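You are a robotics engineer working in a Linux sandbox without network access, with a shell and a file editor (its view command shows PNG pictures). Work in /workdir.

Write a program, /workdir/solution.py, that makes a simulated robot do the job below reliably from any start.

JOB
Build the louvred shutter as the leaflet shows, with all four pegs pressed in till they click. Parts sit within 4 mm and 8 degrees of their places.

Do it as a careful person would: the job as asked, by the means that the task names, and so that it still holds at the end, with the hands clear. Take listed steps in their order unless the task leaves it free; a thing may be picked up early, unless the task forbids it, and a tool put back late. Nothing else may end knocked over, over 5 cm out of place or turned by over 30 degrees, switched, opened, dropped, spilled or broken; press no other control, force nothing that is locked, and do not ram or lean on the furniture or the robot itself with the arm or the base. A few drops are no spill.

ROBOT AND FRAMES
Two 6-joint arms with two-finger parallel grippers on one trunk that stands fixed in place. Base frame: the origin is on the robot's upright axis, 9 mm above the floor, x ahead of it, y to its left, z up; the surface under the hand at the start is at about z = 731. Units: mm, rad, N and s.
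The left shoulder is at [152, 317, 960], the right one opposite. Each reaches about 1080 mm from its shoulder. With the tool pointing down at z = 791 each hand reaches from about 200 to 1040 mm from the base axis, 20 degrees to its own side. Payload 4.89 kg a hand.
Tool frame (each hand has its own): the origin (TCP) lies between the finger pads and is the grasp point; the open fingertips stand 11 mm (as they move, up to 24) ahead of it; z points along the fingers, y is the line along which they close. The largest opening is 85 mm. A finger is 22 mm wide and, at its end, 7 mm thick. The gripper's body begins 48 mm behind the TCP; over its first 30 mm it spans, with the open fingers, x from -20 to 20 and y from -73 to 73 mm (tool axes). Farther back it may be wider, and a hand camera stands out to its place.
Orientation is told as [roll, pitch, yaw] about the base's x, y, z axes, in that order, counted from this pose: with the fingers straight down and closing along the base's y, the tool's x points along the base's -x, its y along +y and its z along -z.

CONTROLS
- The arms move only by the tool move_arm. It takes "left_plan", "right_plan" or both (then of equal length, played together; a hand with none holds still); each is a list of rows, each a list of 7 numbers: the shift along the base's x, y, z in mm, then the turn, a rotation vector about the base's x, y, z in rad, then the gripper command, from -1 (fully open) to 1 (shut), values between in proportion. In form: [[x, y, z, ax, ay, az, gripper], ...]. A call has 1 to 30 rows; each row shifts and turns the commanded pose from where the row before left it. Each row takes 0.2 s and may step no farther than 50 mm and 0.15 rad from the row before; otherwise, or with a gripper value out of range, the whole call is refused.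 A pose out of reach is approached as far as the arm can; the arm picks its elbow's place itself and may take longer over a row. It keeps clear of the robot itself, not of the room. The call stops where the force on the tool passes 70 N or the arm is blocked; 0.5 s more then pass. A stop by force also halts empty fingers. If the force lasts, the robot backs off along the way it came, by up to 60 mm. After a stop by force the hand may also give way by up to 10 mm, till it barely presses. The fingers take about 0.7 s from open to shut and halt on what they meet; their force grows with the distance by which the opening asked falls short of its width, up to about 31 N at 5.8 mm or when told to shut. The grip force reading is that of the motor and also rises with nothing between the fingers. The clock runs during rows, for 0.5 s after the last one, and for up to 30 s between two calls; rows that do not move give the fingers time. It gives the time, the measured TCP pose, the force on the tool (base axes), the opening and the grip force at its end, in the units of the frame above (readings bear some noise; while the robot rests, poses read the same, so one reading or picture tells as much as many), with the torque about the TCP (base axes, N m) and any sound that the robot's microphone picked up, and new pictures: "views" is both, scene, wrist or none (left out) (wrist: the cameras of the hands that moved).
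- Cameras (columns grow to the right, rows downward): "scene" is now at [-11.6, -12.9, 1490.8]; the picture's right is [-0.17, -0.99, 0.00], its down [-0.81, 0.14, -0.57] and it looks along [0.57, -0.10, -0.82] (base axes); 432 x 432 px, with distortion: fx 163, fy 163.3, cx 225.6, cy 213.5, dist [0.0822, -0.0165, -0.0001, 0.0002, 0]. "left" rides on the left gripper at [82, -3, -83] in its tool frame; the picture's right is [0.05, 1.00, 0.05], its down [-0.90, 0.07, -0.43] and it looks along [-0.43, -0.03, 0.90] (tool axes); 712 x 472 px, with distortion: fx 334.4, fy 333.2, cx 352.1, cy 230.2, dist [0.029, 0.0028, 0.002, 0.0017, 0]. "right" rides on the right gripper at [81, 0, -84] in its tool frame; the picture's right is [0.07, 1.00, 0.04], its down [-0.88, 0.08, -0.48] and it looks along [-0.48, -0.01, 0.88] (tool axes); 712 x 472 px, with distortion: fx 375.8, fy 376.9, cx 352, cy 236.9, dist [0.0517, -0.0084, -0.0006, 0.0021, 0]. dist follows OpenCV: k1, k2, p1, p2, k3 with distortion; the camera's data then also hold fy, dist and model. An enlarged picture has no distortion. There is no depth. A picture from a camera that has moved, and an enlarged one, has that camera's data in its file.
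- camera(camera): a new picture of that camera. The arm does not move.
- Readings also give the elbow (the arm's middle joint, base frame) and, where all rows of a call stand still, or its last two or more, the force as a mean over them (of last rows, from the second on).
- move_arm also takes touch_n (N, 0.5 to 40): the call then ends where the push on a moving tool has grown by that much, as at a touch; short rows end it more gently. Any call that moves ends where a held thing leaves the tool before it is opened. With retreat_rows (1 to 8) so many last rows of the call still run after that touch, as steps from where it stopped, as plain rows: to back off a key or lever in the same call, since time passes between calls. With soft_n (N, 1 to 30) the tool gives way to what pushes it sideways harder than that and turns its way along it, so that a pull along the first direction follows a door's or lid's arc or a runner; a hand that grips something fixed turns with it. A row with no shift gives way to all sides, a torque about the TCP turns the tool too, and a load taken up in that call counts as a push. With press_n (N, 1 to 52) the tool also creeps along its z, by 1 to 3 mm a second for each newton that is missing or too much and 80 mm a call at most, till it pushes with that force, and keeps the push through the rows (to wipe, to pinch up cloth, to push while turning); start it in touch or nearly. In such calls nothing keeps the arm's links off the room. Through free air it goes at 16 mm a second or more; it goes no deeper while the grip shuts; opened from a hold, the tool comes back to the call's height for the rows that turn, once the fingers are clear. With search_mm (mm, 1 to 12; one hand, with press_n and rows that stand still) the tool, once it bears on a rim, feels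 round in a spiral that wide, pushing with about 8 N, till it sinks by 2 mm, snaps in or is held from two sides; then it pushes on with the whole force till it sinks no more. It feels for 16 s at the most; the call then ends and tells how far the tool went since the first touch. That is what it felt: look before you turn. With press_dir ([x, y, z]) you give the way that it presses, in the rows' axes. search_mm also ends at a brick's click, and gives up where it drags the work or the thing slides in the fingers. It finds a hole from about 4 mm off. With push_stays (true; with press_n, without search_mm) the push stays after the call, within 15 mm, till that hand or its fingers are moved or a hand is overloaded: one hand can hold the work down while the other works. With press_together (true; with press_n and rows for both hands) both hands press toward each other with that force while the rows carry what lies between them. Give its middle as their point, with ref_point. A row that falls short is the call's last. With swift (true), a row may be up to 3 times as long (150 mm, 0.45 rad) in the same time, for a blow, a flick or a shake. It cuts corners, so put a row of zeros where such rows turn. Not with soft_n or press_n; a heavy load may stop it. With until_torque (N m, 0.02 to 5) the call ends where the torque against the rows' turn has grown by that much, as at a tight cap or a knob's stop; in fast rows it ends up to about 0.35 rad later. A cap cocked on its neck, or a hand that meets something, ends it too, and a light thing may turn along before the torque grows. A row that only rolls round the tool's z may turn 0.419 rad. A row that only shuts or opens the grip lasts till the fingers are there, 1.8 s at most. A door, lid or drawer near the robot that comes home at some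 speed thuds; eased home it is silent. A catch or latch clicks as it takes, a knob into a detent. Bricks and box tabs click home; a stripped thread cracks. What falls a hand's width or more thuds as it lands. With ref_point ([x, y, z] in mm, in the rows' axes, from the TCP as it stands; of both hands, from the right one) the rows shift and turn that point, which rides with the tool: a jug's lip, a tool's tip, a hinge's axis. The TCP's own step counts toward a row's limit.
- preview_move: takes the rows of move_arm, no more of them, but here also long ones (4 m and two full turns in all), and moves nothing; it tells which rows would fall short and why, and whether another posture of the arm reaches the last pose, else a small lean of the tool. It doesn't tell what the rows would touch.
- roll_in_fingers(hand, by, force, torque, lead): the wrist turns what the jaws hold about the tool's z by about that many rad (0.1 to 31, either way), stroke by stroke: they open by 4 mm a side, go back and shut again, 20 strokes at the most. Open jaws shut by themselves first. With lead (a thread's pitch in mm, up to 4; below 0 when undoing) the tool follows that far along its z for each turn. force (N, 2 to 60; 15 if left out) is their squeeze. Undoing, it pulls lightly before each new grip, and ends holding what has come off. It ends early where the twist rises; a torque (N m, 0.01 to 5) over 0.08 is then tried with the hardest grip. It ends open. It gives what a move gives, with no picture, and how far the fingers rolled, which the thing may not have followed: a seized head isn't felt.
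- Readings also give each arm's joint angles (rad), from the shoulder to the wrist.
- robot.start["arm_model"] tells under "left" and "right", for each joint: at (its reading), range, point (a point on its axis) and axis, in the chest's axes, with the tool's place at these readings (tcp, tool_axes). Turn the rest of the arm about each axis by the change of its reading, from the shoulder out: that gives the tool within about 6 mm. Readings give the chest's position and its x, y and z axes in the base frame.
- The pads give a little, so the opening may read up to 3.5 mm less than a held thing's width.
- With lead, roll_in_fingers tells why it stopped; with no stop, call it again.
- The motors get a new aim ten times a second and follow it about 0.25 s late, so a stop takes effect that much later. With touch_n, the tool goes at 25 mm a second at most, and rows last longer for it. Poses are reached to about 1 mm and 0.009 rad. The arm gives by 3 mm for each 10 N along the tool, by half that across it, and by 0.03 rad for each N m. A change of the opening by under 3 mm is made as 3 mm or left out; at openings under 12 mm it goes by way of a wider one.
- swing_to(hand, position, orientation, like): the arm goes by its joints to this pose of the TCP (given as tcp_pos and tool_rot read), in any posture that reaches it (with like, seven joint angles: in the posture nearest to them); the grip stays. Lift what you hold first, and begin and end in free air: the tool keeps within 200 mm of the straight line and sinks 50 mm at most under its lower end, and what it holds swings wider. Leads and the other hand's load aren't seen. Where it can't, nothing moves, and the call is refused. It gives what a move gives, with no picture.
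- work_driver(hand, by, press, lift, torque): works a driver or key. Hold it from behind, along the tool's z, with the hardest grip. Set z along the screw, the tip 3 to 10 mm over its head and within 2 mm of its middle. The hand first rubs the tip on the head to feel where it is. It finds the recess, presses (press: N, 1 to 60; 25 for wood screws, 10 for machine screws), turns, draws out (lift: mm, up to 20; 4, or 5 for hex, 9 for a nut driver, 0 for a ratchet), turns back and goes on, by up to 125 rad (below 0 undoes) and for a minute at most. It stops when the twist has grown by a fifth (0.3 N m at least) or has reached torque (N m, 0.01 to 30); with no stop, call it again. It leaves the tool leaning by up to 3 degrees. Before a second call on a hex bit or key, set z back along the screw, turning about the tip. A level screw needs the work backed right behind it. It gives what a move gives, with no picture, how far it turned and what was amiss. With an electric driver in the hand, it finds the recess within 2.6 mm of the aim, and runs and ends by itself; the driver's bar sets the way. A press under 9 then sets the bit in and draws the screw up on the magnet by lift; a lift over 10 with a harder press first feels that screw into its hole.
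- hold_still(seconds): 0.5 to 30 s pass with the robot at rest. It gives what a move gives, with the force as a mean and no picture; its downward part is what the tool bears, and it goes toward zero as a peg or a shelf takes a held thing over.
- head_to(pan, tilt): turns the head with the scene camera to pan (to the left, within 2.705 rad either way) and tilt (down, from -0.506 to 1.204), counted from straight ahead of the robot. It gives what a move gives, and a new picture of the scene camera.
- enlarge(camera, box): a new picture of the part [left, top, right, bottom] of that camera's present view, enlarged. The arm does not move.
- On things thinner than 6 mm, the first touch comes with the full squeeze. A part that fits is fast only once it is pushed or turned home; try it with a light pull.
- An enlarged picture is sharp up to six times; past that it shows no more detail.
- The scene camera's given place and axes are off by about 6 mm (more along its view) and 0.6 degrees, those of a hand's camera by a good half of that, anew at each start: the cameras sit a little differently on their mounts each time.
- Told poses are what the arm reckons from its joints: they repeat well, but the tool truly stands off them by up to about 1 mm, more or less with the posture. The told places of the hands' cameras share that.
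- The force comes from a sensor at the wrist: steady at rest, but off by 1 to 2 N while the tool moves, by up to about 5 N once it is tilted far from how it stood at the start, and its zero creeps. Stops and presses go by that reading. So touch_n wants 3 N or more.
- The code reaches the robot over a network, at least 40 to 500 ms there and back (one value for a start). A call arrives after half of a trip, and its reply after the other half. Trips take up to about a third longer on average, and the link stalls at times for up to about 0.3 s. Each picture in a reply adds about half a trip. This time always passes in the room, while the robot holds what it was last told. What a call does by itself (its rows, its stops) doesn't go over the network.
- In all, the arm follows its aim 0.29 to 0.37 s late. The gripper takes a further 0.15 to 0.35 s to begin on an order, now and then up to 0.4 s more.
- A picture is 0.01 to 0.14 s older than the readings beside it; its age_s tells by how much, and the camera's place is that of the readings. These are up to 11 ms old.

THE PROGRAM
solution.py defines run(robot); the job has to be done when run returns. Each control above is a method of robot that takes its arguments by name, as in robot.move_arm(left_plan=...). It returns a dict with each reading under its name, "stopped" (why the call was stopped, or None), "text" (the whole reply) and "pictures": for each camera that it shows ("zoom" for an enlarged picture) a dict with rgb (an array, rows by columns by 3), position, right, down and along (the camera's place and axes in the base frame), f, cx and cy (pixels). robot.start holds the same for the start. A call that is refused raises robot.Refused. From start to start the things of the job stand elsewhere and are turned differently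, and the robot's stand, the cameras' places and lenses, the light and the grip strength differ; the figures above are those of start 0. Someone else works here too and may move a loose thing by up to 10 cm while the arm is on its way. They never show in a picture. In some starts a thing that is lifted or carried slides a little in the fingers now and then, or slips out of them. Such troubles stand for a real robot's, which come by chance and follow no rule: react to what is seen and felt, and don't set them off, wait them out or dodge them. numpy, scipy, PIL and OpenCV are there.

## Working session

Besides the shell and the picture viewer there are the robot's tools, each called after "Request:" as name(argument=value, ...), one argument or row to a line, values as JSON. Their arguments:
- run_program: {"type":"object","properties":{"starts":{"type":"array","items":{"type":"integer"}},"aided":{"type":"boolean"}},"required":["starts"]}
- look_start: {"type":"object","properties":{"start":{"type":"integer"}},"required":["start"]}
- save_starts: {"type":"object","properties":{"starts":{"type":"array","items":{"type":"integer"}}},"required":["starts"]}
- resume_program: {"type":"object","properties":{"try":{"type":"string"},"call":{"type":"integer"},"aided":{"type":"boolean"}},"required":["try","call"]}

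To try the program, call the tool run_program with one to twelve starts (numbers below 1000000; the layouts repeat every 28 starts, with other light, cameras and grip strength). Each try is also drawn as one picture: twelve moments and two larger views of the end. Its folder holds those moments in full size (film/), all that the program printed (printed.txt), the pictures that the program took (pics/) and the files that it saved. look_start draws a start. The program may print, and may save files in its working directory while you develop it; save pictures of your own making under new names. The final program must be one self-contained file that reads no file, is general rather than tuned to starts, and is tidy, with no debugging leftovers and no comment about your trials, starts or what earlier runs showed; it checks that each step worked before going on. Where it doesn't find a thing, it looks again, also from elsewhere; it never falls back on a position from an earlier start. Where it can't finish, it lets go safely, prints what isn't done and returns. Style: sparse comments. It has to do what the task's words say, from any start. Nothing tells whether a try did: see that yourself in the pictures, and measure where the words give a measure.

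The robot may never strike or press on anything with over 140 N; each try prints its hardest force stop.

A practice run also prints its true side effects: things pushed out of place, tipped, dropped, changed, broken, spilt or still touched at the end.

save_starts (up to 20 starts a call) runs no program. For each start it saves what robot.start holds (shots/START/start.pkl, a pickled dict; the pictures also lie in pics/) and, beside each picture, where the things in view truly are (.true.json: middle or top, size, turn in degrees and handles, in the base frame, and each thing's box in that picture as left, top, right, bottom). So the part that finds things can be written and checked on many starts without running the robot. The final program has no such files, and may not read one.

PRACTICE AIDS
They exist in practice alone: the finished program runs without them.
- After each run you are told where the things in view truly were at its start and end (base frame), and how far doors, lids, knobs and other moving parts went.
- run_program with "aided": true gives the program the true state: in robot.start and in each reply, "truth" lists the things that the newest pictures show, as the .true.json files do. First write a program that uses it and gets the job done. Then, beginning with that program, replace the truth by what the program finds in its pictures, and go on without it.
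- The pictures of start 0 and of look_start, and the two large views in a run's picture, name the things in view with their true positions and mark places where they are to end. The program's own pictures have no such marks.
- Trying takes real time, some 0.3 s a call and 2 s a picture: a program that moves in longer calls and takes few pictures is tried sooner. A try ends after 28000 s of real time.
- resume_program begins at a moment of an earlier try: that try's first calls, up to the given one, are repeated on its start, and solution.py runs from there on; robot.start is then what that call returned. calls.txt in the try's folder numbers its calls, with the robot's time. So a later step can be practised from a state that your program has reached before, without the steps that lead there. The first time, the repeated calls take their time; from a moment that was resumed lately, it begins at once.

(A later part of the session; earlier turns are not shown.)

```bash
cd /workdir && cat src/40_shapes.py src/50_seeing.py
```

```text
# ------------------------------------------------------------------ shapes

def ramp(v, low, high):
    return np.clip((v - low) / (high - low), 0, 1)


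def white(rgb):
    top = rgb.max(-1) + 1
    return ramp(rgb.min(-1) / top, 0.52, 0.74) * 1.25 * np.log(np.maximum(top / 50, 1))


def teal(rgb):
    cool = rgb[..., 1:].min(-1)
    return ramp((cool - rgb[..., 0]) / (rgb.max(-1) + 12), 0.13, 0.3)


def reddish(rgb):
    r, g, b = np.moveaxis(rgb, -1, 0) + 10
    return 4 * np.log(np.maximum(r / g / 1.25, 1)) * ramp((g - b + 6) / (abs(r - b) + 6), -0.02, 0.06)


def rim(corners, spacing, up=Z):
    """Edge samples (point, tangent, outward) round a face whose corners run anticlockwise."""
    rows = []
    for a, b in zip(np.array(corners, float), np.roll(corners, -1, 0)):
        count = max(round(length(b - a) / spacing), 4 if length(b - a) > 1.9 else 1)
        rows += [(a + (b - a) * (k + 0.5) / count, unit(b - a), np.cross(unit(b - a), up)) for k in range(count)]
    return np.array(rows)


def hole_rim(centre, side=1):
    return rim(centre + 4.3 * turn(Z, -side * np.arange(16) * np.pi / 8)[:, :3, 0], 2, side * Z)


def face_rim(box, up, spacing):
    a = np.roll(abs(up), 1)
    b = np.cross(up, a)
    corners = np.array([up + a + b, up - a + b, up - a - b, up + a - b]) * box.half
    return rim(place(box.pose, corners), spacing, box.pose[:3, :3] @ up)


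class Solid:
    """Boxes that are known in pictures by the rims of some of their faces."""

    def __init__(self, boxes, colour, rims):
        self.boxes, self.colour, self.edges = boxes, colour, np.concatenate(rims)
        self.hull = self.edges[::4, 0]

    def outline(self, eye):
        p, along, out = np.swapaxes(self.edges, 0, 1)
        return self.edges[((unit(eye - p) * np.cross(out, along)).sum(-1) > 0.25) & ~hidden(p, eye, self.boxes)]


class Slab(Solid):
    """A box with rounded edges that is known by its silhouette."""

    def __init__(self, box, colour, rounding, spacing):
        core, self.rounding = Box(box.pose, box.half - rounding), rounding
        super().__init__([box], colour, [face_rim(core, s * up, spacing) for up in (X, Y, Z) for s in (-1, 1)])

    def outline(self, eye):
        p, along, out = np.swapaxes(self.edges, 0, 1)
        away = unit(np.cross(along, eye - p))
        last_seen = (((eye - p) * np.cross(out, along)).sum(-1) > 0) & (((eye - p) * out).sum(-1) <= 0)
        return np.stack([p + self.rounding * away, along, away], 1)[last_seen]


class Turned:
    """A round shape about z, made of convex pieces given as (height, radius) lists."""

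    def __init__(self, pieces, spacing):
        spokes = turn(Z, np.arange(40) * np.pi / 20)[:, :3, 0]
        self.clouds = [np.concatenate([z * Z + r * spokes for z, r in piece]) for piece in pieces]
        self.boxes = [Box.between(c.min(0), c.max(0)) for c in self.clouds]
        self.hull = np.concatenate(self.clouds)[::10]
        self.colour, self.spacing = reddish, spacing

    def outline(self, eye):
        axes = axes_pose(eye, (0.3, 0.5, 0.8), -eye)[:3, :3]

        def flat(points):
            q = (points - eye) @ axes
            return (q[:, :2] / q[:, 2:] * length(eye)).astype(np.float32)

        rings = [c[cv2.convexHull(flat(c), returnPoints=False)[:, 0]] for c in self.clouds]
        rows = []
        for ring in rings:
            closed = np.concatenate([ring, ring[:1]])
            run = np.r_[0, np.cumsum(length(np.diff(flat(closed), axis=0)))]
            marks = np.arange(0, run[-1], self.spacing)
            k = np.searchsorted(run, marks, "right") - 1
            along = closed[k + 1] - closed[k]
            p = closed[k] + along * ((marks - run[k]) / (run[k + 1] - run[k]))[:, None]
            out = unit(np.cross(unit(along), eye - p))
            out *= np.sign((out * (p - ring.mean(0))).sum(-1, keepdims=True))
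            clear = np.ones(len(p), bool)
            for other in map(flat, rings):
                side, to = np.roll(other, -1, 0) - other, flat(p + 0.5 * out)[:, None] - other
                left = side[:, 0] * to[..., 1] > side[:, 1] * to[..., 0]
                clear &= left.any(1) & ~left.all(1)
            rows.append(np.stack([p, np.cross(out, unit(eye - p)), out], 1)[clear])
        return np.concatenate(rows)


def both_sides(low, high, mirror):
    return [Box.between(low, high), Box.between(np.multiply(low, mirror), np.multiply(high, mirror))]


def frame_shape():
    boxes = (both_sides((136, -120, 0), (160, 120, 46), (-1, 1, 1))
             + both_sides((-136, 76, 0), (136, 116.5, RAIL_TOP), (1, -1, 1))
             + both_sides((-136, 116.5, 0), (136, 120, 46), (1, -1, 1)))
    teeth = [(seat[0, 3] + x, y, RAIL_TOP) for seat in SLAT_SEATS for x, y in ((6.7, 76), (6.7, 89), (19.3, 89), (19.3, 76))]
    side = np.array([(-136, 76, RAIL_TOP), *teeth, (136, 76, RAIL_TOP)])
    window = rim([*side, *side[::-1] * (1, -1, 1)], 6)
    window[abs(window[:, 0, 0]) > 135.9, 0, 2] = 46
    outer = face_rim(Box.between((-160, -120, 0), (160, 120, 46)), Z, 6)
    return Solid(boxes, white, [window, outer, *map(hole_rim, HOLES)])


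def strip_shape():
    box = Box(np.eye(4), (135, 20, 6))
    holes = [hole_rim(np.array((x, 0, 6 * s)), s) for x in (-100, 100) for s in (-1, 1)]
    return Solid([box], white, [face_rim(box, Z, 5), face_rim(box, -Z, 5), *holes])


def board_shape(boxes, holes=()):
    return Solid(boxes, None, [*(face_rim(box, Z, 6) for box in boxes), *map(hole_rim, holes)])


SLOT_LEAN = np.radians(35)
RAIL_TOP = 42
HOLES = grid((-100, 100), (-96, 96), (RAIL_TOP,))
SLAT_SEATS = [shift((30 * k - 105, 0, 23.3)) @ turn(Y, SLOT_LEAN) for k in range(8)]
STRIP_SEATS = [shift((0, y, 48)) for y in (-96, 96)]

FRAME, STRIP = frame_shape(), strip_shape()
SLAT = Slab(Box(np.eye(4), (3, 88, 20)), teal, 1.9, 4)
PEG_STEM, PEG_HEAD = ((-19, 2), (-15, 3.85), (5, 3.85)), ((5, 8), (16.5, 8), (19, 6))
PEG, KNOB = Turned([PEG_STEM, PEG_HEAD], 1.5), Turned([PEG_HEAD], 1.5)
LEAFLET = Slab(Box(shift(4 * Z) @ turn(Y, 0.48) @ shift(148.5 * Z), (0.9, 210, 148.5)), white, 0, 12)
RACK = board_shape([Box.between((-139, -105, 0), (139, 105, 10)), *both_sides((-139, 62, 10), (139, 74, 24), (1, -1, 1))])
TRAY = board_shape([Box.between((-100, -145, 0), (100, 145, 10)), Box.between((40, -110, 10), (70, 110, 36)),
                    *both_sides((-85, 53, 10), (15, 63, 18), (1, -1, 1))], grid((55,), (-90, -30, 30, 90), (36,)))


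class Part:
    def __init__(self, shape, pose):
        self.shape, self.pose = shape, pose

    def boxes(self):
        return [box.moved(self.pose) for box in self.shape.boxes]


def dressed(built):
    """The frame's shape with the parts that are in it."""
    strips = [np.concatenate([place(part.pose, STRIP.edges[:, :1]), STRIP.edges[:, 1:] @ part.pose[:3, :3].T], 1)
              for part in built if part.shape is STRIP]
    return Solid(FRAME.boxes + [box for part in built for box in part.boxes()], white, [FRAME.edges, *strips])


# ------------------------------------------------------------------ seeing

def harmonics(angle, signed):
    return np.stack([f(n * angle) for n in ((1, 3) if signed else (2, 4)) for f in (np.cos, np.sin)], -1) * (0.8, 0.8, 0.6, 0.6)


def edge_field(image, colour):
    """Strength and direction of edges: those that lead out of a colour, or any if none is given."""
    values = colour(image)[..., None] if colour else np.log(image + 20)
    gx, gy = (ndimage.gaussian_filter(values, (1, 1, 0), order) for order in ((0, 1, 0), (1, 0, 0)))
    if colour:
        strength = np.hypot(gx, gy)
        return harmonics(np.arctan2(-gy, -gx)[..., 0], True) * strength / np.hypot(strength, 0.15)
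    gx, gy = (g - ndimage.gaussian_filter(g, (1.5, 1.5, 0)) for g in (gx, gy))
    double = ndimage.gaussian_filter(np.stack([(gx * gx - gy * gy).sum(-1), 2 * (gx * gy).sum(-1)], -1), (0.7, 0.7, 0))
    return harmonics(heading(double) / 2, False) * (length(double) / (length(double) + 0.0015))[..., None]


def sweep(views, shape, stances, centre, half, cell, block=400, apart=30, others=(), by_colour=True):
    """Slides the shape, in each stance, over a level area. Gives (score, pose) of the best places."""
    eye, count = at(views[0].pose), np.maximum(np.ceil(2 * np.ones(2) * half / block), 1).astype(int)
    colour = shape.colour if by_colour else None
    side = np.ceil(2 * np.ones(2) * half / count / cell).astype(int)
    reach = max(length(box.corners()).max() for box in shape.boxes)
    slant = (length((centre - eye)[:2]) + np.max(half)) / (eye[2] - centre[2])
    pad = int(reach * np.hypot(1, min(slant, 1.5)) / cell) + 3
    origin = centre - cell * np.r_[side * count / 2 + pad, 0]
    columns, rows = side * count + 2 * pad
    ground = origin + cell * np.stack([*np.meshgrid(np.arange(columns), np.arange(rows)), np.zeros((rows, columns))], -1)
    field, best_margin = np.zeros((rows, columns, 4), np.float32), np.zeros((rows, columns))
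    for view in views:
        pixels = view.project(ground)
        margin = ndimage.distance_transform_cdt(np.pad(view.sees(ground, others), 1))[1:-1, 1:-1]
        smooth = cv2.GaussianBlur(view.image, None, max(0.4 * cell / view.pixel_mm(centre), 0.5))
        use = margin > np.maximum(best_margin, 2)
        field[use], best_margin[use] = edge_field(view.sample(pixels, smooth), colour)[use], margin[use]

    def dropped(points):
        return (eye + (points - eye) * ((centre[2] - eye[2]) / np.minimum(points[:, 2] - eye[2], -1))[:, None])[:, :2]

    scores = np.zeros((count[1] * side[1], count[0] * side[0]), np.float32)
    choice = np.zeros(scores.shape, int)
    for i, j in grid(range(count[0]), range(count[1])).astype(int) * side:
        window = np.ascontiguousarray(field[j:j + side[1] + 2 * pad, i:i + side[0] + 2 * pad])
        middle = origin[:2] + cell * (np.array((i, j)) + side / 2 + pad)
        here = np.s_[j:j + side[1], i:i + side[0]]
        for k, stance in enumerate(stances if window.any() else ()):
            pose = shift((*middle, 0)) @ stance
            p, along, out = np.swapaxes(shape.outline(place(inv(pose), eye)), 0, 1)
            spots, normals = edge_normals(lambda q: dropped(place(pose, q)), p, along, out)
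            spots = np.clip((spots - middle) / cell + pad, 0, 2 * pad).round().astype(int)
            low, high = spots.min(0), spots.max(0)
            kernel = np.zeros((*(high - low + 1)[::-1], 4), np.float32)
            np.add.at(kernel, tuple((spots - low).T[::-1]), harmonics(heading(normals), colour) / len(p))
            score = cv2.matchTemplate(window[low[1]:high[1] + side[1], low[0]:high[0] + side[0]], kernel, cv2.TM_CCORR)
            choice[here][score > scores[here]] = k
            scores[here] = np.maximum(scores[here], score)
    peaks = np.argwhere((scores == ndimage.maximum_filter(scores, int(2 * apart / cell) | 1)) & (scores > 0.1))
    peaks = sorted(peaks, key=lambda ji: -scores[tuple(ji)])[:80]
    return [(scores[j, i], shift(ground[j + pad, i + pad] * (1, 1, 0)) @ stances[choice[j, i]]) for j, i in peaks]


def edge_normals(project, points, along, out):
    spots = project(points)
    normals = unit(project(points + 0.2 * along) - spots)[:, ::-1] * (1, -1)
    return spots, normals * np.sign((normals * (project(points + 0.2 * out) - spots)).sum(-1, keepdims=True))


class Match:
    """Where a view shows the edges of a shape that is expected within reach mm of a pose."""

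    def __init__(self, view, shape, pose, reach, others=()):
        edges = shape.outline(place(inv(pose), at(view.pose)))
        for sideways in (-1.5, 1.5):
            edges = edges[view.sees(place(pose, edges[:, 0] + sideways * edges[:, 2]), others)]
        self.view, self.points, self.sought = view, edges[:, 0], len(edges)
        spots, self.normals = edge_normals(lambda q: view.project(place(pose, q)), *np.swapaxes(edges, 0, 1))
        self.scale = np.maximum(view.depth(place(pose, self.points)), 20) / view.focal[0]
        pitch = np.maximum(reach / self.scale / 8, 0.5)
        steps = np.arange(-14, 15)
        across = (pitch[:, None] * self.normals)[:, None, None]
        lines = spots[:, None, None] + across * steps[:, None] + across[..., ::-1] * (1, -1) * np.arange(-2, 3)[:, None, None]
        profile = view.sample(lines).mean(1)
        slope = length(ndimage.gaussian_filter1d(profile, 1, 1, 1))
        contrast = np.maximum(slope - ndimage.uniform_filter1d(slope, 15, 1), 0) / (length(profile) + 20)
        merit = contrast / (contrast + 0.03) * (slope == ndimage.maximum_filter1d(slope, 3, 1))
        if shape.colour:
            inside = shape.colour(profile)
            inside = np.exp(2 * (inside - inside.max(1, keepdims=True))) if shape.colour is white else inside
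            step = np.roll(inside, 3, 1) - np.roll(inside, -3, 1)
            merit *= np.clip(step + 0.6 * (shape.colour is reddish), 0, 1)
        k = np.argmax((merit * np.exp(-(steps / 10) ** 2))[:, 4:-4], 1) + 4
        n = np.arange(len(k))
        before, peak, after = slope[n, k - 1], slope[n, k], slope[n, k + 1]
        fine = np.clip(0.5 * (after - before) / np.maximum(2 * peak - before - after, 1e-6), -0.5, 0.5)
        self.pixels = spots + self.normals * (pitch * (steps[k] + fine))[:, None]
        self.trust = ramp(merit[n, k], 0.1, 0.35) * view.inside(self.pixels)
        self.blur = 0.25 + 0.35 * self.scale

    def misses(self, pose, camera=None):
        """Distances from the found edges, in units of their accuracy."""
        return ((self.view.project(place(pose, self.points), camera) - self.pixels) * self.normals).sum(-1) * self.scale / self.blur

    def agreeing(self, pose, camera=None):
        return (self.trust * np.exp(-(self.misses(pose, camera) / 2) ** 2)).sum()


def solve(misses, trust, spread, start, softness):
    """Robust least squares with a prior of the given spread around zero."""
    x = start.copy()
    for _ in range(4):
        r = misses(x)
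        J = np.stack([(misses(x + 0.001 * step) - r) / 0.001 for step in np.diag(spread)], 1)
        w = 0.2 * trust / (1 + (r / softness) ** 2) ** 2
        x -= spread * np.linalg.solve(J.T @ (w[:, None] * J) + np.eye(len(x)), J.T @ (w * r) + x / spread)
    return x


def fit(views, shape, pose, spread, reach=6, others=()):
    """Lays the shape on its edges. The spread tells how far it may be off, along and about its own axes.

    Gives the pose and the share of its visible outline that the views confirm.
    """
    spread, d = np.array(spread, float), np.zeros(6)
    for width in np.geomspace(max(reach, 1.2), 1.2, 3 + (reach > 3) + (reach > 8)):
        matches = [Match(view, shape, nudged(pose, d), width, others) for view in views]
        if sum(m.sought for m in matches) < 12:
            return pose, 0.0
        d = solve(lambda x: np.concatenate([m.misses(nudged(pose, x)) for m in matches]),
                  np.concatenate([m.trust for m in matches]), spread, d,
                  np.maximum(width / np.concatenate([m.blur for m in matches]), 2.5))
    pose = nudged(pose, d)
    return pose, sum(m.agreeing(pose) for m in matches) / sum(m.sought for m in matches)


def sliding(shape, normal, play, wobble=0.6):
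    """The spread of a shape that can slide and turn on a plane, given by its normal in the shape's axes."""
    across = abs(normal) > 0.7
    levers = length(np.cross(np.eye(3)[:, None], shape.hull)).max(1)
    spread = np.r_[np.where(across, 0.6, play), np.where(across, play, wobble) / levers]
    return spread * (1, 1, 1, 1, 1, FIXED if shape is PEG else 1)


def distinct(shape, found):
    """Of (merit, pose) pairs, those that do not lie in a better one."""
    kept = []
    for merit, pose in sorted(found, key=lambda f: -f[0]):
        if all(box.distance(at(pose)) > 6 for _, other in kept for box in Part(shape, other).boxes()):
            kept.append((merit, pose))
    return kept


def best_fit(views, shape, poses, spread, reach, others=()):
    return max((fit(views, shape, pose, spread, reach, others) for pose in poses), key=lambda f: f[1], default=(None, 0.0))


def adjust_mount(sightings, frame, frame_spread, mount_spread):
    """The frame pose and the camera's correction that explain all (view, fitted pose) pairs, and the least support."""
    matches = [Match(view, FRAME, pose, 1.2) for view, pose in sightings]
    spread = np.r_[frame_spread, mount_spread]
    x = np.zeros(12)
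    for softness in (200, 6, 3):
        x = solve(lambda x: np.concatenate([m.misses(nudged(frame, x), nudged(m.view.told, x[6:])) for m in matches]),
                  0.3 * np.concatenate([m.trust for m in matches]), spread, x, softness)
    frame = nudged(frame, x)
    return frame, x[6:], min(m.agreeing(frame, nudged(m.view.told, x[6:])) / max(m.sought, 1) for m in matches)


def stands_out(views, pose, others):
    """Near 1 where a peg's outline encloses something redder than what lies on every side of it."""
    view = min(views, key=lambda v: length(v.project(at(pose)) / v.size - 0.5))
    p, _, out = np.swapaxes(PEG.outline(place(inv(pose), at(view.pose))), 0, 1)
    seen = view.sees(place(pose, p - 2 * out), others)
    if seen.sum() < 20:
        return 0.0
    p, out = p[seen], out[seen]
    inner, *outer = (view.sample(view.project(place(pose, p + k * out))) for k in (-2, 2.5, 6))
    redder = np.clip((reddish(inner) - reddish(np.array(outer))) / 0.4, -1, 1).mean(0)
    sides = np.maximum(out @ out[::4].T, 0) ** 4
    return ramp((redder @ sides / sides.sum(0)).min(), -0.3, 0.9) * ramp(inner[:, 0], 25, 50).mean()


def peg_hints(views, table, centre, half, others):
    """Gives (merit, pose) of what looks like a lying or standing peg."""
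    lying = flat_pose((0, 0, table + 12), np.radians(np.arange(0, 360, 15))) @ turn(Y, np.pi / 2)
    found = []
    for shape, stances, level in ((PEG, lying, 12), (KNOB, [shift((0, 0, table + 31))], 43)):
        hits = sweep(views, shape, stances, np.r_[centre[:2], table + level], half, 1.5, 260, 10, others)
        hits = sorted(((score * stands_out(views, pose, others), pose) for score, pose in hits), key=lambda h: -h[0])
        for merit, pose in hits[:10]:
            pose, support = fit(views, PEG, pose, (2, 2, 2, 0.15, 0.15, FIXED), 2, others)
            found.append((support * np.sqrt(merit * stands_out(views, pose, others)), pose))
    return found


def peg_close_up(view, centre, half, others):
    """The most peg-like thing near a point: its pose, but for its distance, and its merit."""
    lying = flat_pose(centre[2] * Z, np.radians(np.arange(0, 360, 7.5))) @ turn(Y, np.pi / 2)
    best = None, 0.0
    for by_colour, (shape, stances) in itertools.product((False, True), ((PEG, lying), (KNOB, [shift((centre[2] - 12) * Z)]))):
        for _, pose in sweep([view], shape, stances, centre, half, 0.6, 100, 2, others, by_colour)[:3]:
            pose, support = fit([view], PEG, pose, (8, 8, 8, 0.25, 0.25, FIXED), 2, others)
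            merit = support * (0.7 + 0.3 * stands_out([view], pose, others))
            best = max(best, (pose, merit), key=lambda b: b[1])
    return best


def patches(views, colour, centre, half, others):
    """Middles of the areas of a colour on a level, largest first."""
    ground = centre + np.stack(np.meshgrid(*(np.arange(-h, h, 3.0) for h in half), 0.0), -1)[:, :, 0]
    mask = np.any([view.sees(ground, others) & (colour(view.sample(view.project(ground))) > 0.8) for view in views], 0)
    labels, count = ndimage.label(ndimage.binary_dilation(mask, iterations=7))
    groups = sorted((ground[mask & (labels == k + 1)] for k in range(count)), key=len, reverse=True)
    return [np.percentile(group, (2, 98), axis=0).mean(0) for group in groups if len(group) > 40]


def surplus(view, colour, known):
    """1 where a picture shows the colour and no known box accounts for it, -1 where it shows another."""
    covered = np.zeros(view.image.shape[:2], np.uint8)
    for box in known:
        if view.depth(box.corners()).min() > 20:
            cv2.fillConvexPoly(covered, cv2.convexHull(view.project(box.corners()).round().astype(np.int32)), 1)
    covered = cv2.dilate(covered, np.ones((5, 5), np.uint8))
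    return np.where(colour(view.image) > 0.5, 1 - 0.9 * covered, -ramp(view.image.max(-1), 10, 40)).astype(np.float32)


def fill_silhouettes(views, shape, centre, known, others, rng):
    """Poses, in any attitude above a point of the table, in which the shape covers most surplus colour."""
    cell, size = 3, np.array((140, 140, 40))
    origin = centre - cell * np.r_[size[:2] / 2, 2]
    voxels = origin + cell * np.moveaxis(np.indices(size, np.float32), 0, -1)
    values = np.stack([view.sample(view.project(voxels), surplus(view, shape.colour, known)) * view.sees(voxels, others)
                       for view in views], -1)
    values[voxels[..., 2] < centre[2]] = -2
    for box in others:
        low, high = np.clip((np.percentile(box.corners(), (0, 100), axis=0) - origin) / cell + 1, 0, size).astype(int)
        near = tuple(map(slice, low, high))
        values[near][box.distance(voxels[near]) < 0] = -0.7
    half = shape.boxes[0].half
    body = grid(*((np.arange(n) + 0.5) * 2 / n - 1 for n in np.ceil(half ** 0.6 / 1.1 - 1).astype(int))) * half
    laid = turn(Z, np.pi / 2 * half.argmax())
    eyes = np.array([at(view.pose) for view in views])

    def poses(u):
        return flat_pose(u[:, :3], u[:, 3]) @ turn(Y, u[:, 4]) @ turn(X, u[:, 5]) @ laid

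    def cover(T):
        index = np.clip(((place(T, body) - origin) / cell).round().astype(int), 0, size - 1)
        areas = abs(unit(eyes - at(T)[:, None]) @ T[:, :3, :3]) @ (half.min() / half)
        return (values[tuple(np.moveaxis(index, -1, 0))].mean(1) * areas).mean(1)

    odds = np.maximum(values.mean(-1), 1e-3).ravel().astype(float) ** 3
    found = []
    for _ in range(5):
        u = np.c_[voxels.reshape(-1, 3)[rng.choice(len(odds), 3000, p=odds / odds.sum())], rng.normal(0, (9, 0.15, 9), (3000, 3))]
        for heat in np.geomspace(1, 0.05, 22):
            u = u[np.argsort(-cover(poses(u)))[:60]]
            u = np.r_[u, np.repeat(u, 10, 0) + heat * rng.normal(0, (12, 12, 10, 0.12, 0.1, 0.6), (600, 6)) * rng.random((600, 1))]
        found.append(poses(u[:1]))
    return [T[0] for T in found if cover(T)[0] > 0.1]
```

```bash
cd /workdir && cat src/60_robot.py src/70_bench.py src/75_scout.py
```

```text
# ------------------------------------------------------------------- robot

class Camera:
    def __init__(self, robot, name, hands, hand=None):
        self.robot, self.name, self.hands, self.hand = robot, name, hands, hand
        self.lens = View(robot.start["pictures"][name])
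        self.bracket = inv(hand.pose) @ self.lens.told if hand else None
        self.mount = np.zeros(6)

    def told(self):
        return self.hand.pose @ self.bracket if self.hand else self.lens.told

    def view(self, reply, key):
        view = View(reply["pictures"][key])
        view.pose = nudged(view.told, self.mount)
        view.blinds = [box for hand in self.hands for box in hand.blinds()]
        return view

    def look(self):
        return self.view(self.robot.camera(camera=self.name), self.name)

    def enlarge(self, middle, share):
        half = self.lens.size / 2 * np.clip(share, 1 / 6, 1)
        middle = np.clip(middle, half, self.lens.size - half)
        box = np.r_[middle - half, middle + half].tolist()
        return self.view(self.robot.enlarge(camera=self.name, box=box), "zoom")

    def zoom(self, points, margin):
        """A picture that shows the points with a margin in mm."""
        pose = nudged(self.told(), self.mount)
        around = np.reshape(points, (-1, 1, 3)) + margin * np.r_[pose[:3, :2].T, -pose[:3, :2].T]
        pixels = np.clip(self.lens.project(around.reshape(-1, 3), pose), 0, self.lens.size)
        share = (np.ptp(pixels, axis=0) / self.lens.size).max()
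        return self.look() if share > 0.9 else self.enlarge((pixels.min(0) + pixels.max(0)) / 2, share)

    def frames(self, points, opening):
        """Whether points, given in the tool's axes, show in this hand camera."""
        pose = nudged(self.bracket, self.mount)
        return self.lens.inside(self.lens.project(points, pose), 25) & ~hidden(points, at(pose), hand_boxes(opening), 1)


class Hand:
    def __init__(self, robot, name, side, hands):
        self.robot, self.name = robot, name
        self.linkage = Linkage(side, (60, 420 * side, 960))
        self.read(robot.start)
        self.camera = Camera(robot, name, hands, self)
        self.asked = WIDEST
        self.touched = False
        self.load = self.hold = self.width = self.lost_at = self.way_out = None

    def read(self, reply):
        self.pose = shift(reply[self.name + "_tcp_pos"])
        self.pose[:3, :3] = Rotation.from_euler("xyz", reply[self.name + "_tool_rot"]).as_matrix() @ DOWN[:3, :3]
        self.opening = reply[self.name + "_opening"]
        self.force = np.array(reply[self.name + "_contact_force"], float)

    def arm_boxes(self, pose):
        return [Box(shift(centre), np.full(3, 0.8 * radius)) for centre, radius in zip(*self.linkage.spheres(pose))]

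    def blinds(self):
        return [box.moved(self.pose) for box in hand_boxes(self.opening)] + self.arm_boxes(self.pose)

    def carried(self):
        return Part(self.load, self.pose @ self.hold).boxes() if self.load else []

    def bulk(self):
        return self.blinds() + self.carried() + [CAMERA_BODY.moved(self.pose)]

    def gap(self, poses, opening, boxes, laden=False):
        """The room that hand and arm would have at each pose, less a margin."""
        points, radii = hand_spheres(opening)
        if laden and self.load:
            load = place(self.hold, self.load.hull)
            points, radii = np.r_[points, load], np.r_[radii, np.zeros(len(load))]
        joints, girths = self.linkage.spheres(poses)
        return np.minimum(clearance(place(poses, points), 1.1 * radii + 0.4, boxes), clearance(joints, girths + 12, boxes))

    def play(self, poses, rest=0, **options):
        """Moves through the poses, one row each, and gives the last reply."""
        poses = np.concatenate([self.pose[None], poses])
        poses = np.concatenate([poses, np.repeat(poses[-1:], rest, 0)])
        rows = np.c_[(*step_between(poses[:-1], poses[1:]), np.full(len(poses) - 1, 1 - 2 * self.asked / WIDEST))].round(6)
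        for first in range(0, len(rows), 30):
            reply = self.robot.move_arm(**{self.name + "_plan": rows[first:first + 30].tolist()}, **options)
            self.read(reply)
            if self.load and (self.opening < self.width - 4.5 or "left the tool" in (reply["stopped"] or "")):
                self.load, self.lost_at = None, at(self.pose)
                raise Setback("a part slipped from the fingers")
            if reply["stopped"]:
                break
        return reply

    def line(self, target, pace=30, rest=0, **options):
        move, rotation = step_between(self.pose, target)
        move, rotation = move.round(), rotation * (length(rotation) > 0.006)  # the arm takes no finer steps
        count = int(max(length(move), 250 * length(rotation)) / pace) + 1
        share = np.arange(1, count + 1)[:, None] / count
        return self.play(stepped(self.pose, share * move, share * rotation), rest, **options)

    def feel(self, target, force=4):
        """Moves gently till something is touched, and gives the distance that was left."""
        self.touched = bool(self.line(target, 4, touch_n=force)["stopped"])
        return length(at(target) - at(self.pose))

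    def jaws(self, opening):
        self.asked = min(opening, WIDEST)
        self.play(self.pose[None], 1)

    def release(self, extra):
        self.load = None
        self.jaws(self.width + extra)

    def back_out(self):
        way, self.way_out = self.way_out, None
        if way is not None:
            self.line(shift(way) @ self.pose, 12)


# ------------------------------------------------------------ getting about

USUAL_TABLE = 740


class Bench:
    """The robot, what it knows of the table, and how it gets about there."""

    def __init__(self, robot):
        self.robot = robot
        self.hands = []
        self.hands += [Hand(robot, "left", 1, self.hands), Hand(robot, "right", -1, self.hands)]
        self.scene = Camera(robot, "scene", self.hands)
        self.bearing = robot.start["head pan, tilt"][0]
        self.table = USUAL_TABLE
        self.frame = None
        self.fixtures, self.loose = {}, []
        self.built = []  # posed in the frame's axes
        self.setbacks = 0
        self.rng = np.random.default_rng(0)

    def parts(self, *but):
        standing = [part for part in (self.frame, *self.fixtures.values(), *self.loose) if part and part not in but]
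        return standing + [Part(part.shape, self.frame.pose @ part.pose) for part in self.built if part not in but]

    def boxes(self, *but):
        return [box for part in self.parts(*but) for box in part.boxes()]

    def obstacles(self, *but):
        return self.boxes(*but) + [Box.between((300, -2000, 0), (2000, 2000, self.table))]

    def other(self, hand):
        return self.hands[hand is self.hands[0]]

    def laden(self):
        return [hand for hand in self.hands if hand.load]

    def varied(self, costs):
        """Costs with some chance mixed in after setbacks, so that a bad choice isn't repeated."""
        return costs * (1 + 0.25 * max(self.setbacks - 1, 0) * self.rng.random(np.shape(costs)))

    def travel(self, hand, target, rest=1):
        linkage = hand.linkage
        boxes = self.obstacles() + self.other(hand).bulk()
        ends = linkage.posture(np.array([hand.pose, target]))
        routes = []
        for height, farthest in ((0, 2000), (130, 2000), (200, 2000), (200, 620), (300, 620), (240, 500), (380, 500)):
            lifted = np.maximum(ends, np.r_[-9, 0, self.table + height, -9, -9, -9])
            drawn_in = np.minimum(lifted, np.r_[9, farthest, 2000, 9, 9, 9])
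            poses = linkage.route([ends[0], lifted[0], *drawn_in, lifted[1], ends[1]])
            from_ends = np.minimum(length(at(poses) - at(hand.pose)), length(at(poses) - at(target)))
            gaps = hand.gap(poses, max(hand.opening, hand.asked), boxes, True)
            excess = (gaps - np.minimum(0.2 * from_ends, 25)).min()
            if linkage.spare_reach(poses[1:], max(STEEPEST, *linkage.raised(ends)) + 0.05, 0.1).min() > -8:
                routes.append((excess, poses))
                if excess > min(gaps[0] - 2, gaps[-1] - 2, 5):
                    break
        excess, poses = max(routes, key=lambda r: r[0], default=(-np.inf, None))
        if excess < -12:
            raise Setback("no free way for the arm")
        reply = hand.play(paced(poses, 30 if hand.load else 45), rest)
        if reply["stopped"] or length(at(hand.pose) - at(target)) > 6:
            raise Setback(reply["stopped"] or "the arm fell short")

    def park(self, hand):
        side = hand.linkage.side
        home = hand.linkage.pose(np.array((0.5 * self.bearing + side * 0.75, 500, self.table + 210, 0, 0, 0)))
        if length(at(home) - at(hand.pose)) > 40:
            self.travel(hand, home, 0)

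    def go(self, hand, target, opening=WIDEST):
        if not self.other(hand).load:
            self.park(self.other(hand))
        hand.asked = 0 if hand.load else opening
        self.travel(hand, target)

    def attitudes(self, hand, point, angles):
        """Tool orientations near a point, for rows of pitch, lean and roll."""
        pan = hand.linkage.posture(shift(point) @ DOWN)[0]
        return turn(Z, pan) @ turn(Y, angles[:, 0]) @ turn(X, angles[:, 1]) @ turn(Z, angles[:, 2]) @ DOWN

    def viewpoint(self, hand, target, distance, sight, roll):
        """The cost and pose of a look at a point along about the given line of sight."""
        linkage, bracket = hand.linkage, hand.camera.bracket
        staying = self.other(hand).bulk() if self.other(hand).load else []
        angles = grid(np.arange(-0.9, 0.7, 0.15), np.arange(-0.9, 1.0, 0.15), np.arange(-2.8, 2.9, 0.4))
        poses, ray = self.attitudes(hand, target, angles), bracket[:3, :3] @ unit((0, -0.15, 1))
        poses[:, :3, 3] = target - place(poses, at(bracket) + distance * ray)
        costs = length(poses[:, :3, :3] @ ray - unit(sight)) + 0.05 * length(angles[:, :2])
        costs += 0.05 * abs(angles[:, 2] - linkage.posture(hand.pose)[5]) if roll is None else 0.4 * abs(angles[:, 2] - roll)
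        screens = [box for box in self.boxes() + staying if box.distance(target) > 0]
        costs = self.varied(costs + 0.2) + 0.5 * hidden(at(poses @ bracket), target, screens)
        costs[linkage.spare_reach(poses) < 3] = np.inf
        for best in np.array_split(np.argsort(costs), 8):
            free = hand.gap(poses[best], hand.opening if hand.load else WIDEST, self.obstacles() + staying, True) > 25
            if free.any():
                return costs[best[free.argmax()]], poses[best[free.argmax()]]
        return np.inf, hand.pose

    def peer(self, target, distance, sight=-Z, roll=None, hands=None):
        """Brings the better placed hand's camera to bear on a point, and gives that camera."""
        options = [(*self.viewpoint(hand, target, distance, sight, roll), hand) for hand in hands or self.laden() or self.hands]
        cost, pose, hand = min(options, key=lambda o: o[0] + length(at(o[1]) - at(o[2].pose)) / 3000)
        if np.isinf(cost):
            raise OutOfSight("no view of the place")
        self.go(hand, pose)
        return hand.camera

    def overview(self):
        """Enlarged scene pictures of the table's width."""
        for hand in self.hands:
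            if not hand.load:
                self.park(hand)
        lens = self.scene.lens
        return [self.scene.enlarge(lens.centre + lens.focal * (x, 0), 0.5 * lens.focal[0] / lens.size[0])
                for x in (-0.63, -0.21, 0.21, 0.63)]


# ----------------------------------------------------------- finding things

class Scout(Bench):
    def above(self, point, height):
        return np.r_[point[:2], self.table + height]

    def middle(self, height):
        return self.above((830, 830 * np.sin(self.bearing)), height)

    def over_frame(self, points):
        return (abs(place(inv(self.frame.pose), points)[..., :2]) < (160, 120)).all(-1)

    def of_kind(self, shape):
        return [part for part in self.loose if part.shape is shape]

    def missing(self, shape):
        return {SLAT: 8, STRIP: 2, PEG: 4}[shape] - sum(part.shape is shape for part in self.parts())

    def note(self, shape, found, least):
        """Keeps the best of some (pose, support) pairs as loose parts."""
        best = distinct(shape, [(support, pose) for pose, support in found if support > least])
        self.loose += [Part(shape, pose) for _, pose in best[:max(self.missing(shape), 0)]]

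    def spot_frame(self, views):
        hits = sweep(views, FRAME, headings(self.table, 4, 180), self.middle(45), (260, 600), 7, 1200, 60)
        guesses = [pose @ turn(Z, a) for _, pose in hits[:2] for a in (0, np.pi)]
        return best_fit(views, FRAME, guesses, (15, 15, 10, 0.01, 0.01, 0.05), 12)

    def find_frame(self):
        """Turns the head till the frame shows, and gives the pictures that show it."""
        for swing, tilt in ((0, 0.76), (0.4, 0.7), (-0.4, 0.7), (0, 0.95), (0, 0.55)):
            self.bearing = self.robot.start["head pan, tilt"][0] + swing
            self.scene.lens = View(self.robot.head_to(pan=self.bearing, tilt=tilt)["pictures"]["scene"])
            views = self.overview()
            pose, support = self.spot_frame(views)
            if support > 0.45:
                self.frame = Part(FRAME, pose)
                return views
        raise Setback("the frame was not found")

    def find_leaflet(self):
        behind = at(self.frame.pose) + (230, 0, 130)
        views = [self.scene.zoom(behind, 450)]
        hits = sweep(views, LEAFLET, headings(self.frame.pose[2, 3], 4, 100), behind, 250, 10, 100, 60)
        pose, support = best_fit(views, LEAFLET, [p for _, p in hits[:3]], (20, 20, 2, FIXED, 0.01, 0.06), 20, self.frame.boxes())
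        if support > 0.2:
            self.fixtures[LEAFLET] = Part(LEAFLET, pose)

    def calibrate(self, hand):
        """Learns how the hand's camera truly sits, from views of the frame."""
        sightings, pose = [], flat_pose(at(self.frame.pose), heading(self.frame.pose[:3, 0]))
        for sight, roll in (((0, -0.3, -1), 1.6), ((0.2, 0, -1), 0), ((0.6, 0.3, -1), 0.3), ((0, 0.3, -1), -1.6), ((0.5, 0, -1), -2.7)):
            views = [self.peer(place(pose, RAIL_TOP * Z), 300, sight, roll, [hand]).look()]
            guesses = [p for rise in (-16, 0, 16)
                       for _, p in sweep(views, FRAME, headings(pose[2, 3] + rise, 1.5, 6, heading(pose[:3, 0])),
                                         place(pose, (44 + rise) * Z), 50, 4)[:1]]
            found, support = best_fit(views, FRAME, guesses, (10, 10, 15, 0.01, 0.01, 0.03), 10)
            if support > 0.5:
                sightings.append((views[0], found))
        if len(sightings) < 3:
            raise Setback("the frame did not show in the hand's camera")
        pose, mount, support = adjust_mount(sightings, pose, (30, 30, 30, FIXED, FIXED, 0.05), (3, 3, 6, 0.008, 0.008, 0.008))
        if support < 0.2:
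            raise Setback("the views of the frame disagree")
        self.frame.pose, self.table, hand.camera.mount = pose, pose[2, 3], mount

    def survey(self):
        self.find_frame()
        self.find_leaflet()
        for hand in self.hands:
            self.calibrate(hand)
        views = self.overview()
        seen, support = self.spot_frame(views)
        if support < 0.4 or length(at(seen) - at(self.frame.pose)) > 60:
            raise Setback("the cameras disagree about the frame")
        self.scene.mount = adjust_mount([(v, seen) for v in views], self.frame.pose, np.full(6, FIXED), (6, 6, 12, 0.012, 0.012, 0.012))[1]
        for view in views:
            view.pose = nudged(view.told, self.scene.mount)
        self.find_leaflet()
        self.spot_strips(views)

    def follow_frame(self, views, guesses=()):
        """Measures the frame anew, and gives its pose as these views have it."""
        others = self.boxes(self.frame, *self.built) + [box for hand in self.hands for box in hand.carried()]
        shape = dressed(self.built)
        guesses = [*self.frame.pose @ shift(np.outer((0, -30, 30, -60, 60, -90, 90), X)), *guesses]
        pose, support = best_fit(views, shape, guesses, (3, 3, 1, 0.002, 0.002, 0.02), 6, others)
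        if support < 0.45:
            raise Setback("the frame is not where it was")
        self.frame.pose = flat_pose(self.above(at(pose), 0), heading(pose[:3, 0]))
        return pose

    def view_frame(self, spot=(0, 0), sight=-Z):
        """Looks down on a spot of the frame, which may have been moved. Gives the views and the frame's pose in them."""
        views = [self.peer(place(self.frame.pose, (*spot, 70)), 255, self.frame.pose[:3, :3] @ sight).look()]
        stances = headings(self.table, 3, 150, heading(self.frame.pose[:3, 0]))
        hits = sweep(views, dressed(self.built), stances, self.above(at(self.frame.pose), 45), 130, 5)
        return views, self.follow_frame(views, [pose for _, pose in hits[:2]])

    def find_board(self, views, shape, near):
        others = self.boxes(self.fixtures.get(shape))
        hits = sweep(views, shape, headings(self.table, 3), self.above(near, 20), 130, 3, 260, 8, others)
        pose, support = best_fit(views, shape, [p for _, p in hits[:6]], (5, 5, 0.5, FIXED, FIXED, 0.03), 5, others)
        if support > 0.5:
            self.fixtures[shape] = Part(shape, pose)

    def spot_strips(self, views):
        others = self.boxes(self.fixtures.get(TRAY))
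        hits = distinct(STRIP, sweep(views, STRIP, headings(self.table + 24, 3, 180), self.middle(30), (300, 800), 4, 600, 25, others))
        self.note(STRIP, [fit(views, STRIP, pose, (6, 4, 3, 0.1, 0.01, 0.03), 6, others) for _, pose in hits[:6]], 0.5)
        near = [self.fixtures[TRAY]] if TRAY in self.fixtures else self.of_kind(STRIP)
        if near:
            self.find_board(views, TRAY, np.mean([at(part.pose) for part in near], 0))

    def spot_slats(self, near):
        centre = self.above(near, 35)
        views, others = [self.peer(centre + 25 * Z, 305).look()], self.boxes(self.fixtures.get(RACK))
        hits = distinct(SLAT, sweep(views, SLAT, headings(self.table + 30, 3, 180), centre, 200, 3, 80, 15, others))
        guesses = [pose for _, pose in hits if not self.over_frame(at(pose))][:12]
        self.note(SLAT, [fit(views, SLAT, pose, (4, 6, 0.3, 0.003, 0.03, 0.04), 5, others) for pose in guesses], 0.48)
        self.find_board(views, RACK, centre)

    def hunt(self, shape, near):
        """Looks all round a place for slats or strips that lie there in any way."""
        sights = np.array(((0.6, 0, -1), (0, 0.5, -1), (0, 0, -1), (0, -0.5, -1), (-0.65, 0, -1))) @ self.frame.pose[:3, :3].T
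        views = [self.peer(self.above(near, 60), 290, sight).look() for sight in sights]
        for _ in range(self.missing(shape)):
            known = [box for part in self.parts() if part.shape.colour is shape.colour for box in part.boxes()]
            guesses = fill_silhouettes(views, shape, self.above(near, 0), known, self.boxes(), self.rng)
            pose, support = best_fit(views, shape, guesses, (5, 5, 5, 0.1, 0.1, 0.1), 7, self.boxes())
            if support < 0.35:
                break
            self.loose.append(Part(shape, pose))

    def hunt_through(self, shape, places):
        tried = []
        for near in places:
            if self.missing(shape) > 0 and all(length((near - other)[:2]) > 90 for other in tried):
                tried.append(near)
                with contextlib.suppress(OutOfSight):
                    self.hunt(shape, near)

    def losses(self):
        return [hand.lost_at for hand in self.hands if hand.lost_at is not None]

    def find_slats(self):
        views = self.overview()
        if RACK in self.fixtures:
            self.spot_slats(at(self.fixtures[RACK].pose))
        for near in patches(views, teal, self.middle(35), (330, 800), self.boxes())[:2]:
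            if not self.of_kind(SLAT) and not self.over_frame(near):
                self.spot_slats(near)
        blots = patches(views, teal, self.middle(20), (330, 800), self.boxes())
        self.hunt_through(SLAT, [*self.losses(), *blots[:3], at(self.frame.pose)])

    def find_strips(self):
        views = self.overview()
        self.spot_strips(views)
        spotted = self.of_kind(STRIP)
        self.loose = [part for part in self.loose if part not in spotted]
        for strip in spotted:
            close = [self.peer(self.above(at(strip.pose), 55), 270, side * strip.pose[:3, 1] - Z).look() for side in (-0.35, 0.35)]
            ray = unit(at(strip.pose) - at(views[0].pose))
            guesses = [shift(k * ray) @ strip.pose @ turn(X, roll) for k in (0, -12, 12, 24) for roll in (0, -0.4, 0.4)]
            self.note(STRIP, [best_fit(close, STRIP, guesses, (5, 5, 5, 0.2, 0.03, 0.03), 8, self.boxes())], 0.62)
        blots = patches(views, white, self.middle(20), (250, 700), self.boxes())
        self.hunt_through(STRIP, [*self.losses(), *(at(strip.pose) for strip in spotted), at(self.frame.pose), *blots[:3]])

    def confirm_peg(self, point):
        others = self.boxes()
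        views = [self.peer(point, 230).zoom(point, 55)]
        pose, merit = peg_close_up(views[0], point, 25, others)
        if merit < 0.48:
            return
        ray = unit(at(pose) - at(views[0].pose))
        aside = unit(np.cross(pose[:3, 2], Z)) if pose[2, 2] < 0.7 else X
        views.append(self.peer(place(pose, 10 * Z), 230, ray + np.copysign(0.6, aside[0]) * aside).zoom(at(pose), 55))
        guesses = [shift(k * ray) @ pose for k in range(-24, 25, 6)]
        pose, support = best_fit(views, PEG, guesses, (6, 6, 6, 0.25, 0.25, FIXED), 4, others)
        if support > 0.5 and pose[2, 3] > self.table + 3:
            self.loose.append(Part(PEG, shift(at(pose)) if pose[2, 2] > 0.985 else axes_pose(at(pose), Z, pose[:3, 2])))

    def peg_views(self):
        """Yields pictures in which to look for pegs, with the area of each, the likeliest first."""
        for near in self.losses() + [at(part.pose) for part in self.parts() if part.shape is TRAY]:
            yield [self.peer(self.above(near, 60), 290).look()], near, 250
        yield self.overview(), self.middle(0), (330, 800)
        spots = place(flat_pose(self.above(at(self.frame.pose), 60), self.bearing), grid((-190, 0, 190), range(-690, 700, 230), (0,)))
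        for near in sorted(spots, key=lambda spot: length(spot - at(self.fixtures.get(TRAY, self.frame).pose))):
            with contextlib.suppress(OutOfSight):
                yield [self.peer(near, 220).look()], near, 130

    def find_pegs(self):
        hints, tried = [], []

        def follow(least, most):
            for merit, point, eye in sorted(hints, key=lambda h: -h[0]):
                known = [box for part in self.parts() if part.shape is PEG for box in part.boxes()]
                beyond = point + 50 * unit(point - eye)
                fresh = all(length((point - other)[:2]) > 12 for other in tried) and not hidden(beyond[None], eye, known, 2)[0]
                if fresh and merit > least and most and self.missing(PEG) > 0:
                    most -= 1
                    tried.append(point)
                    with contextlib.suppress(OutOfSight):
                        self.confirm_peg(point)

        for views, centre, half in self.peg_views():
            found = peg_hints(views, self.table, centre, half, self.boxes())
            hints += [(merit, place(pose, 10 * max(pose[2, 2], 0) * Z), at(views[0].pose)) for merit, pose in found]
            follow(0.2, 6)
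            if self.missing(PEG) <= 0:
                return
        follow(0.05, 15)

    def find(self, shape):
        self.loose = [part for part in self.loose if part.shape is not shape]
        {SLAT: self.find_slats, STRIP: self.find_strips, PEG: self.find_pegs}[shape]()
```

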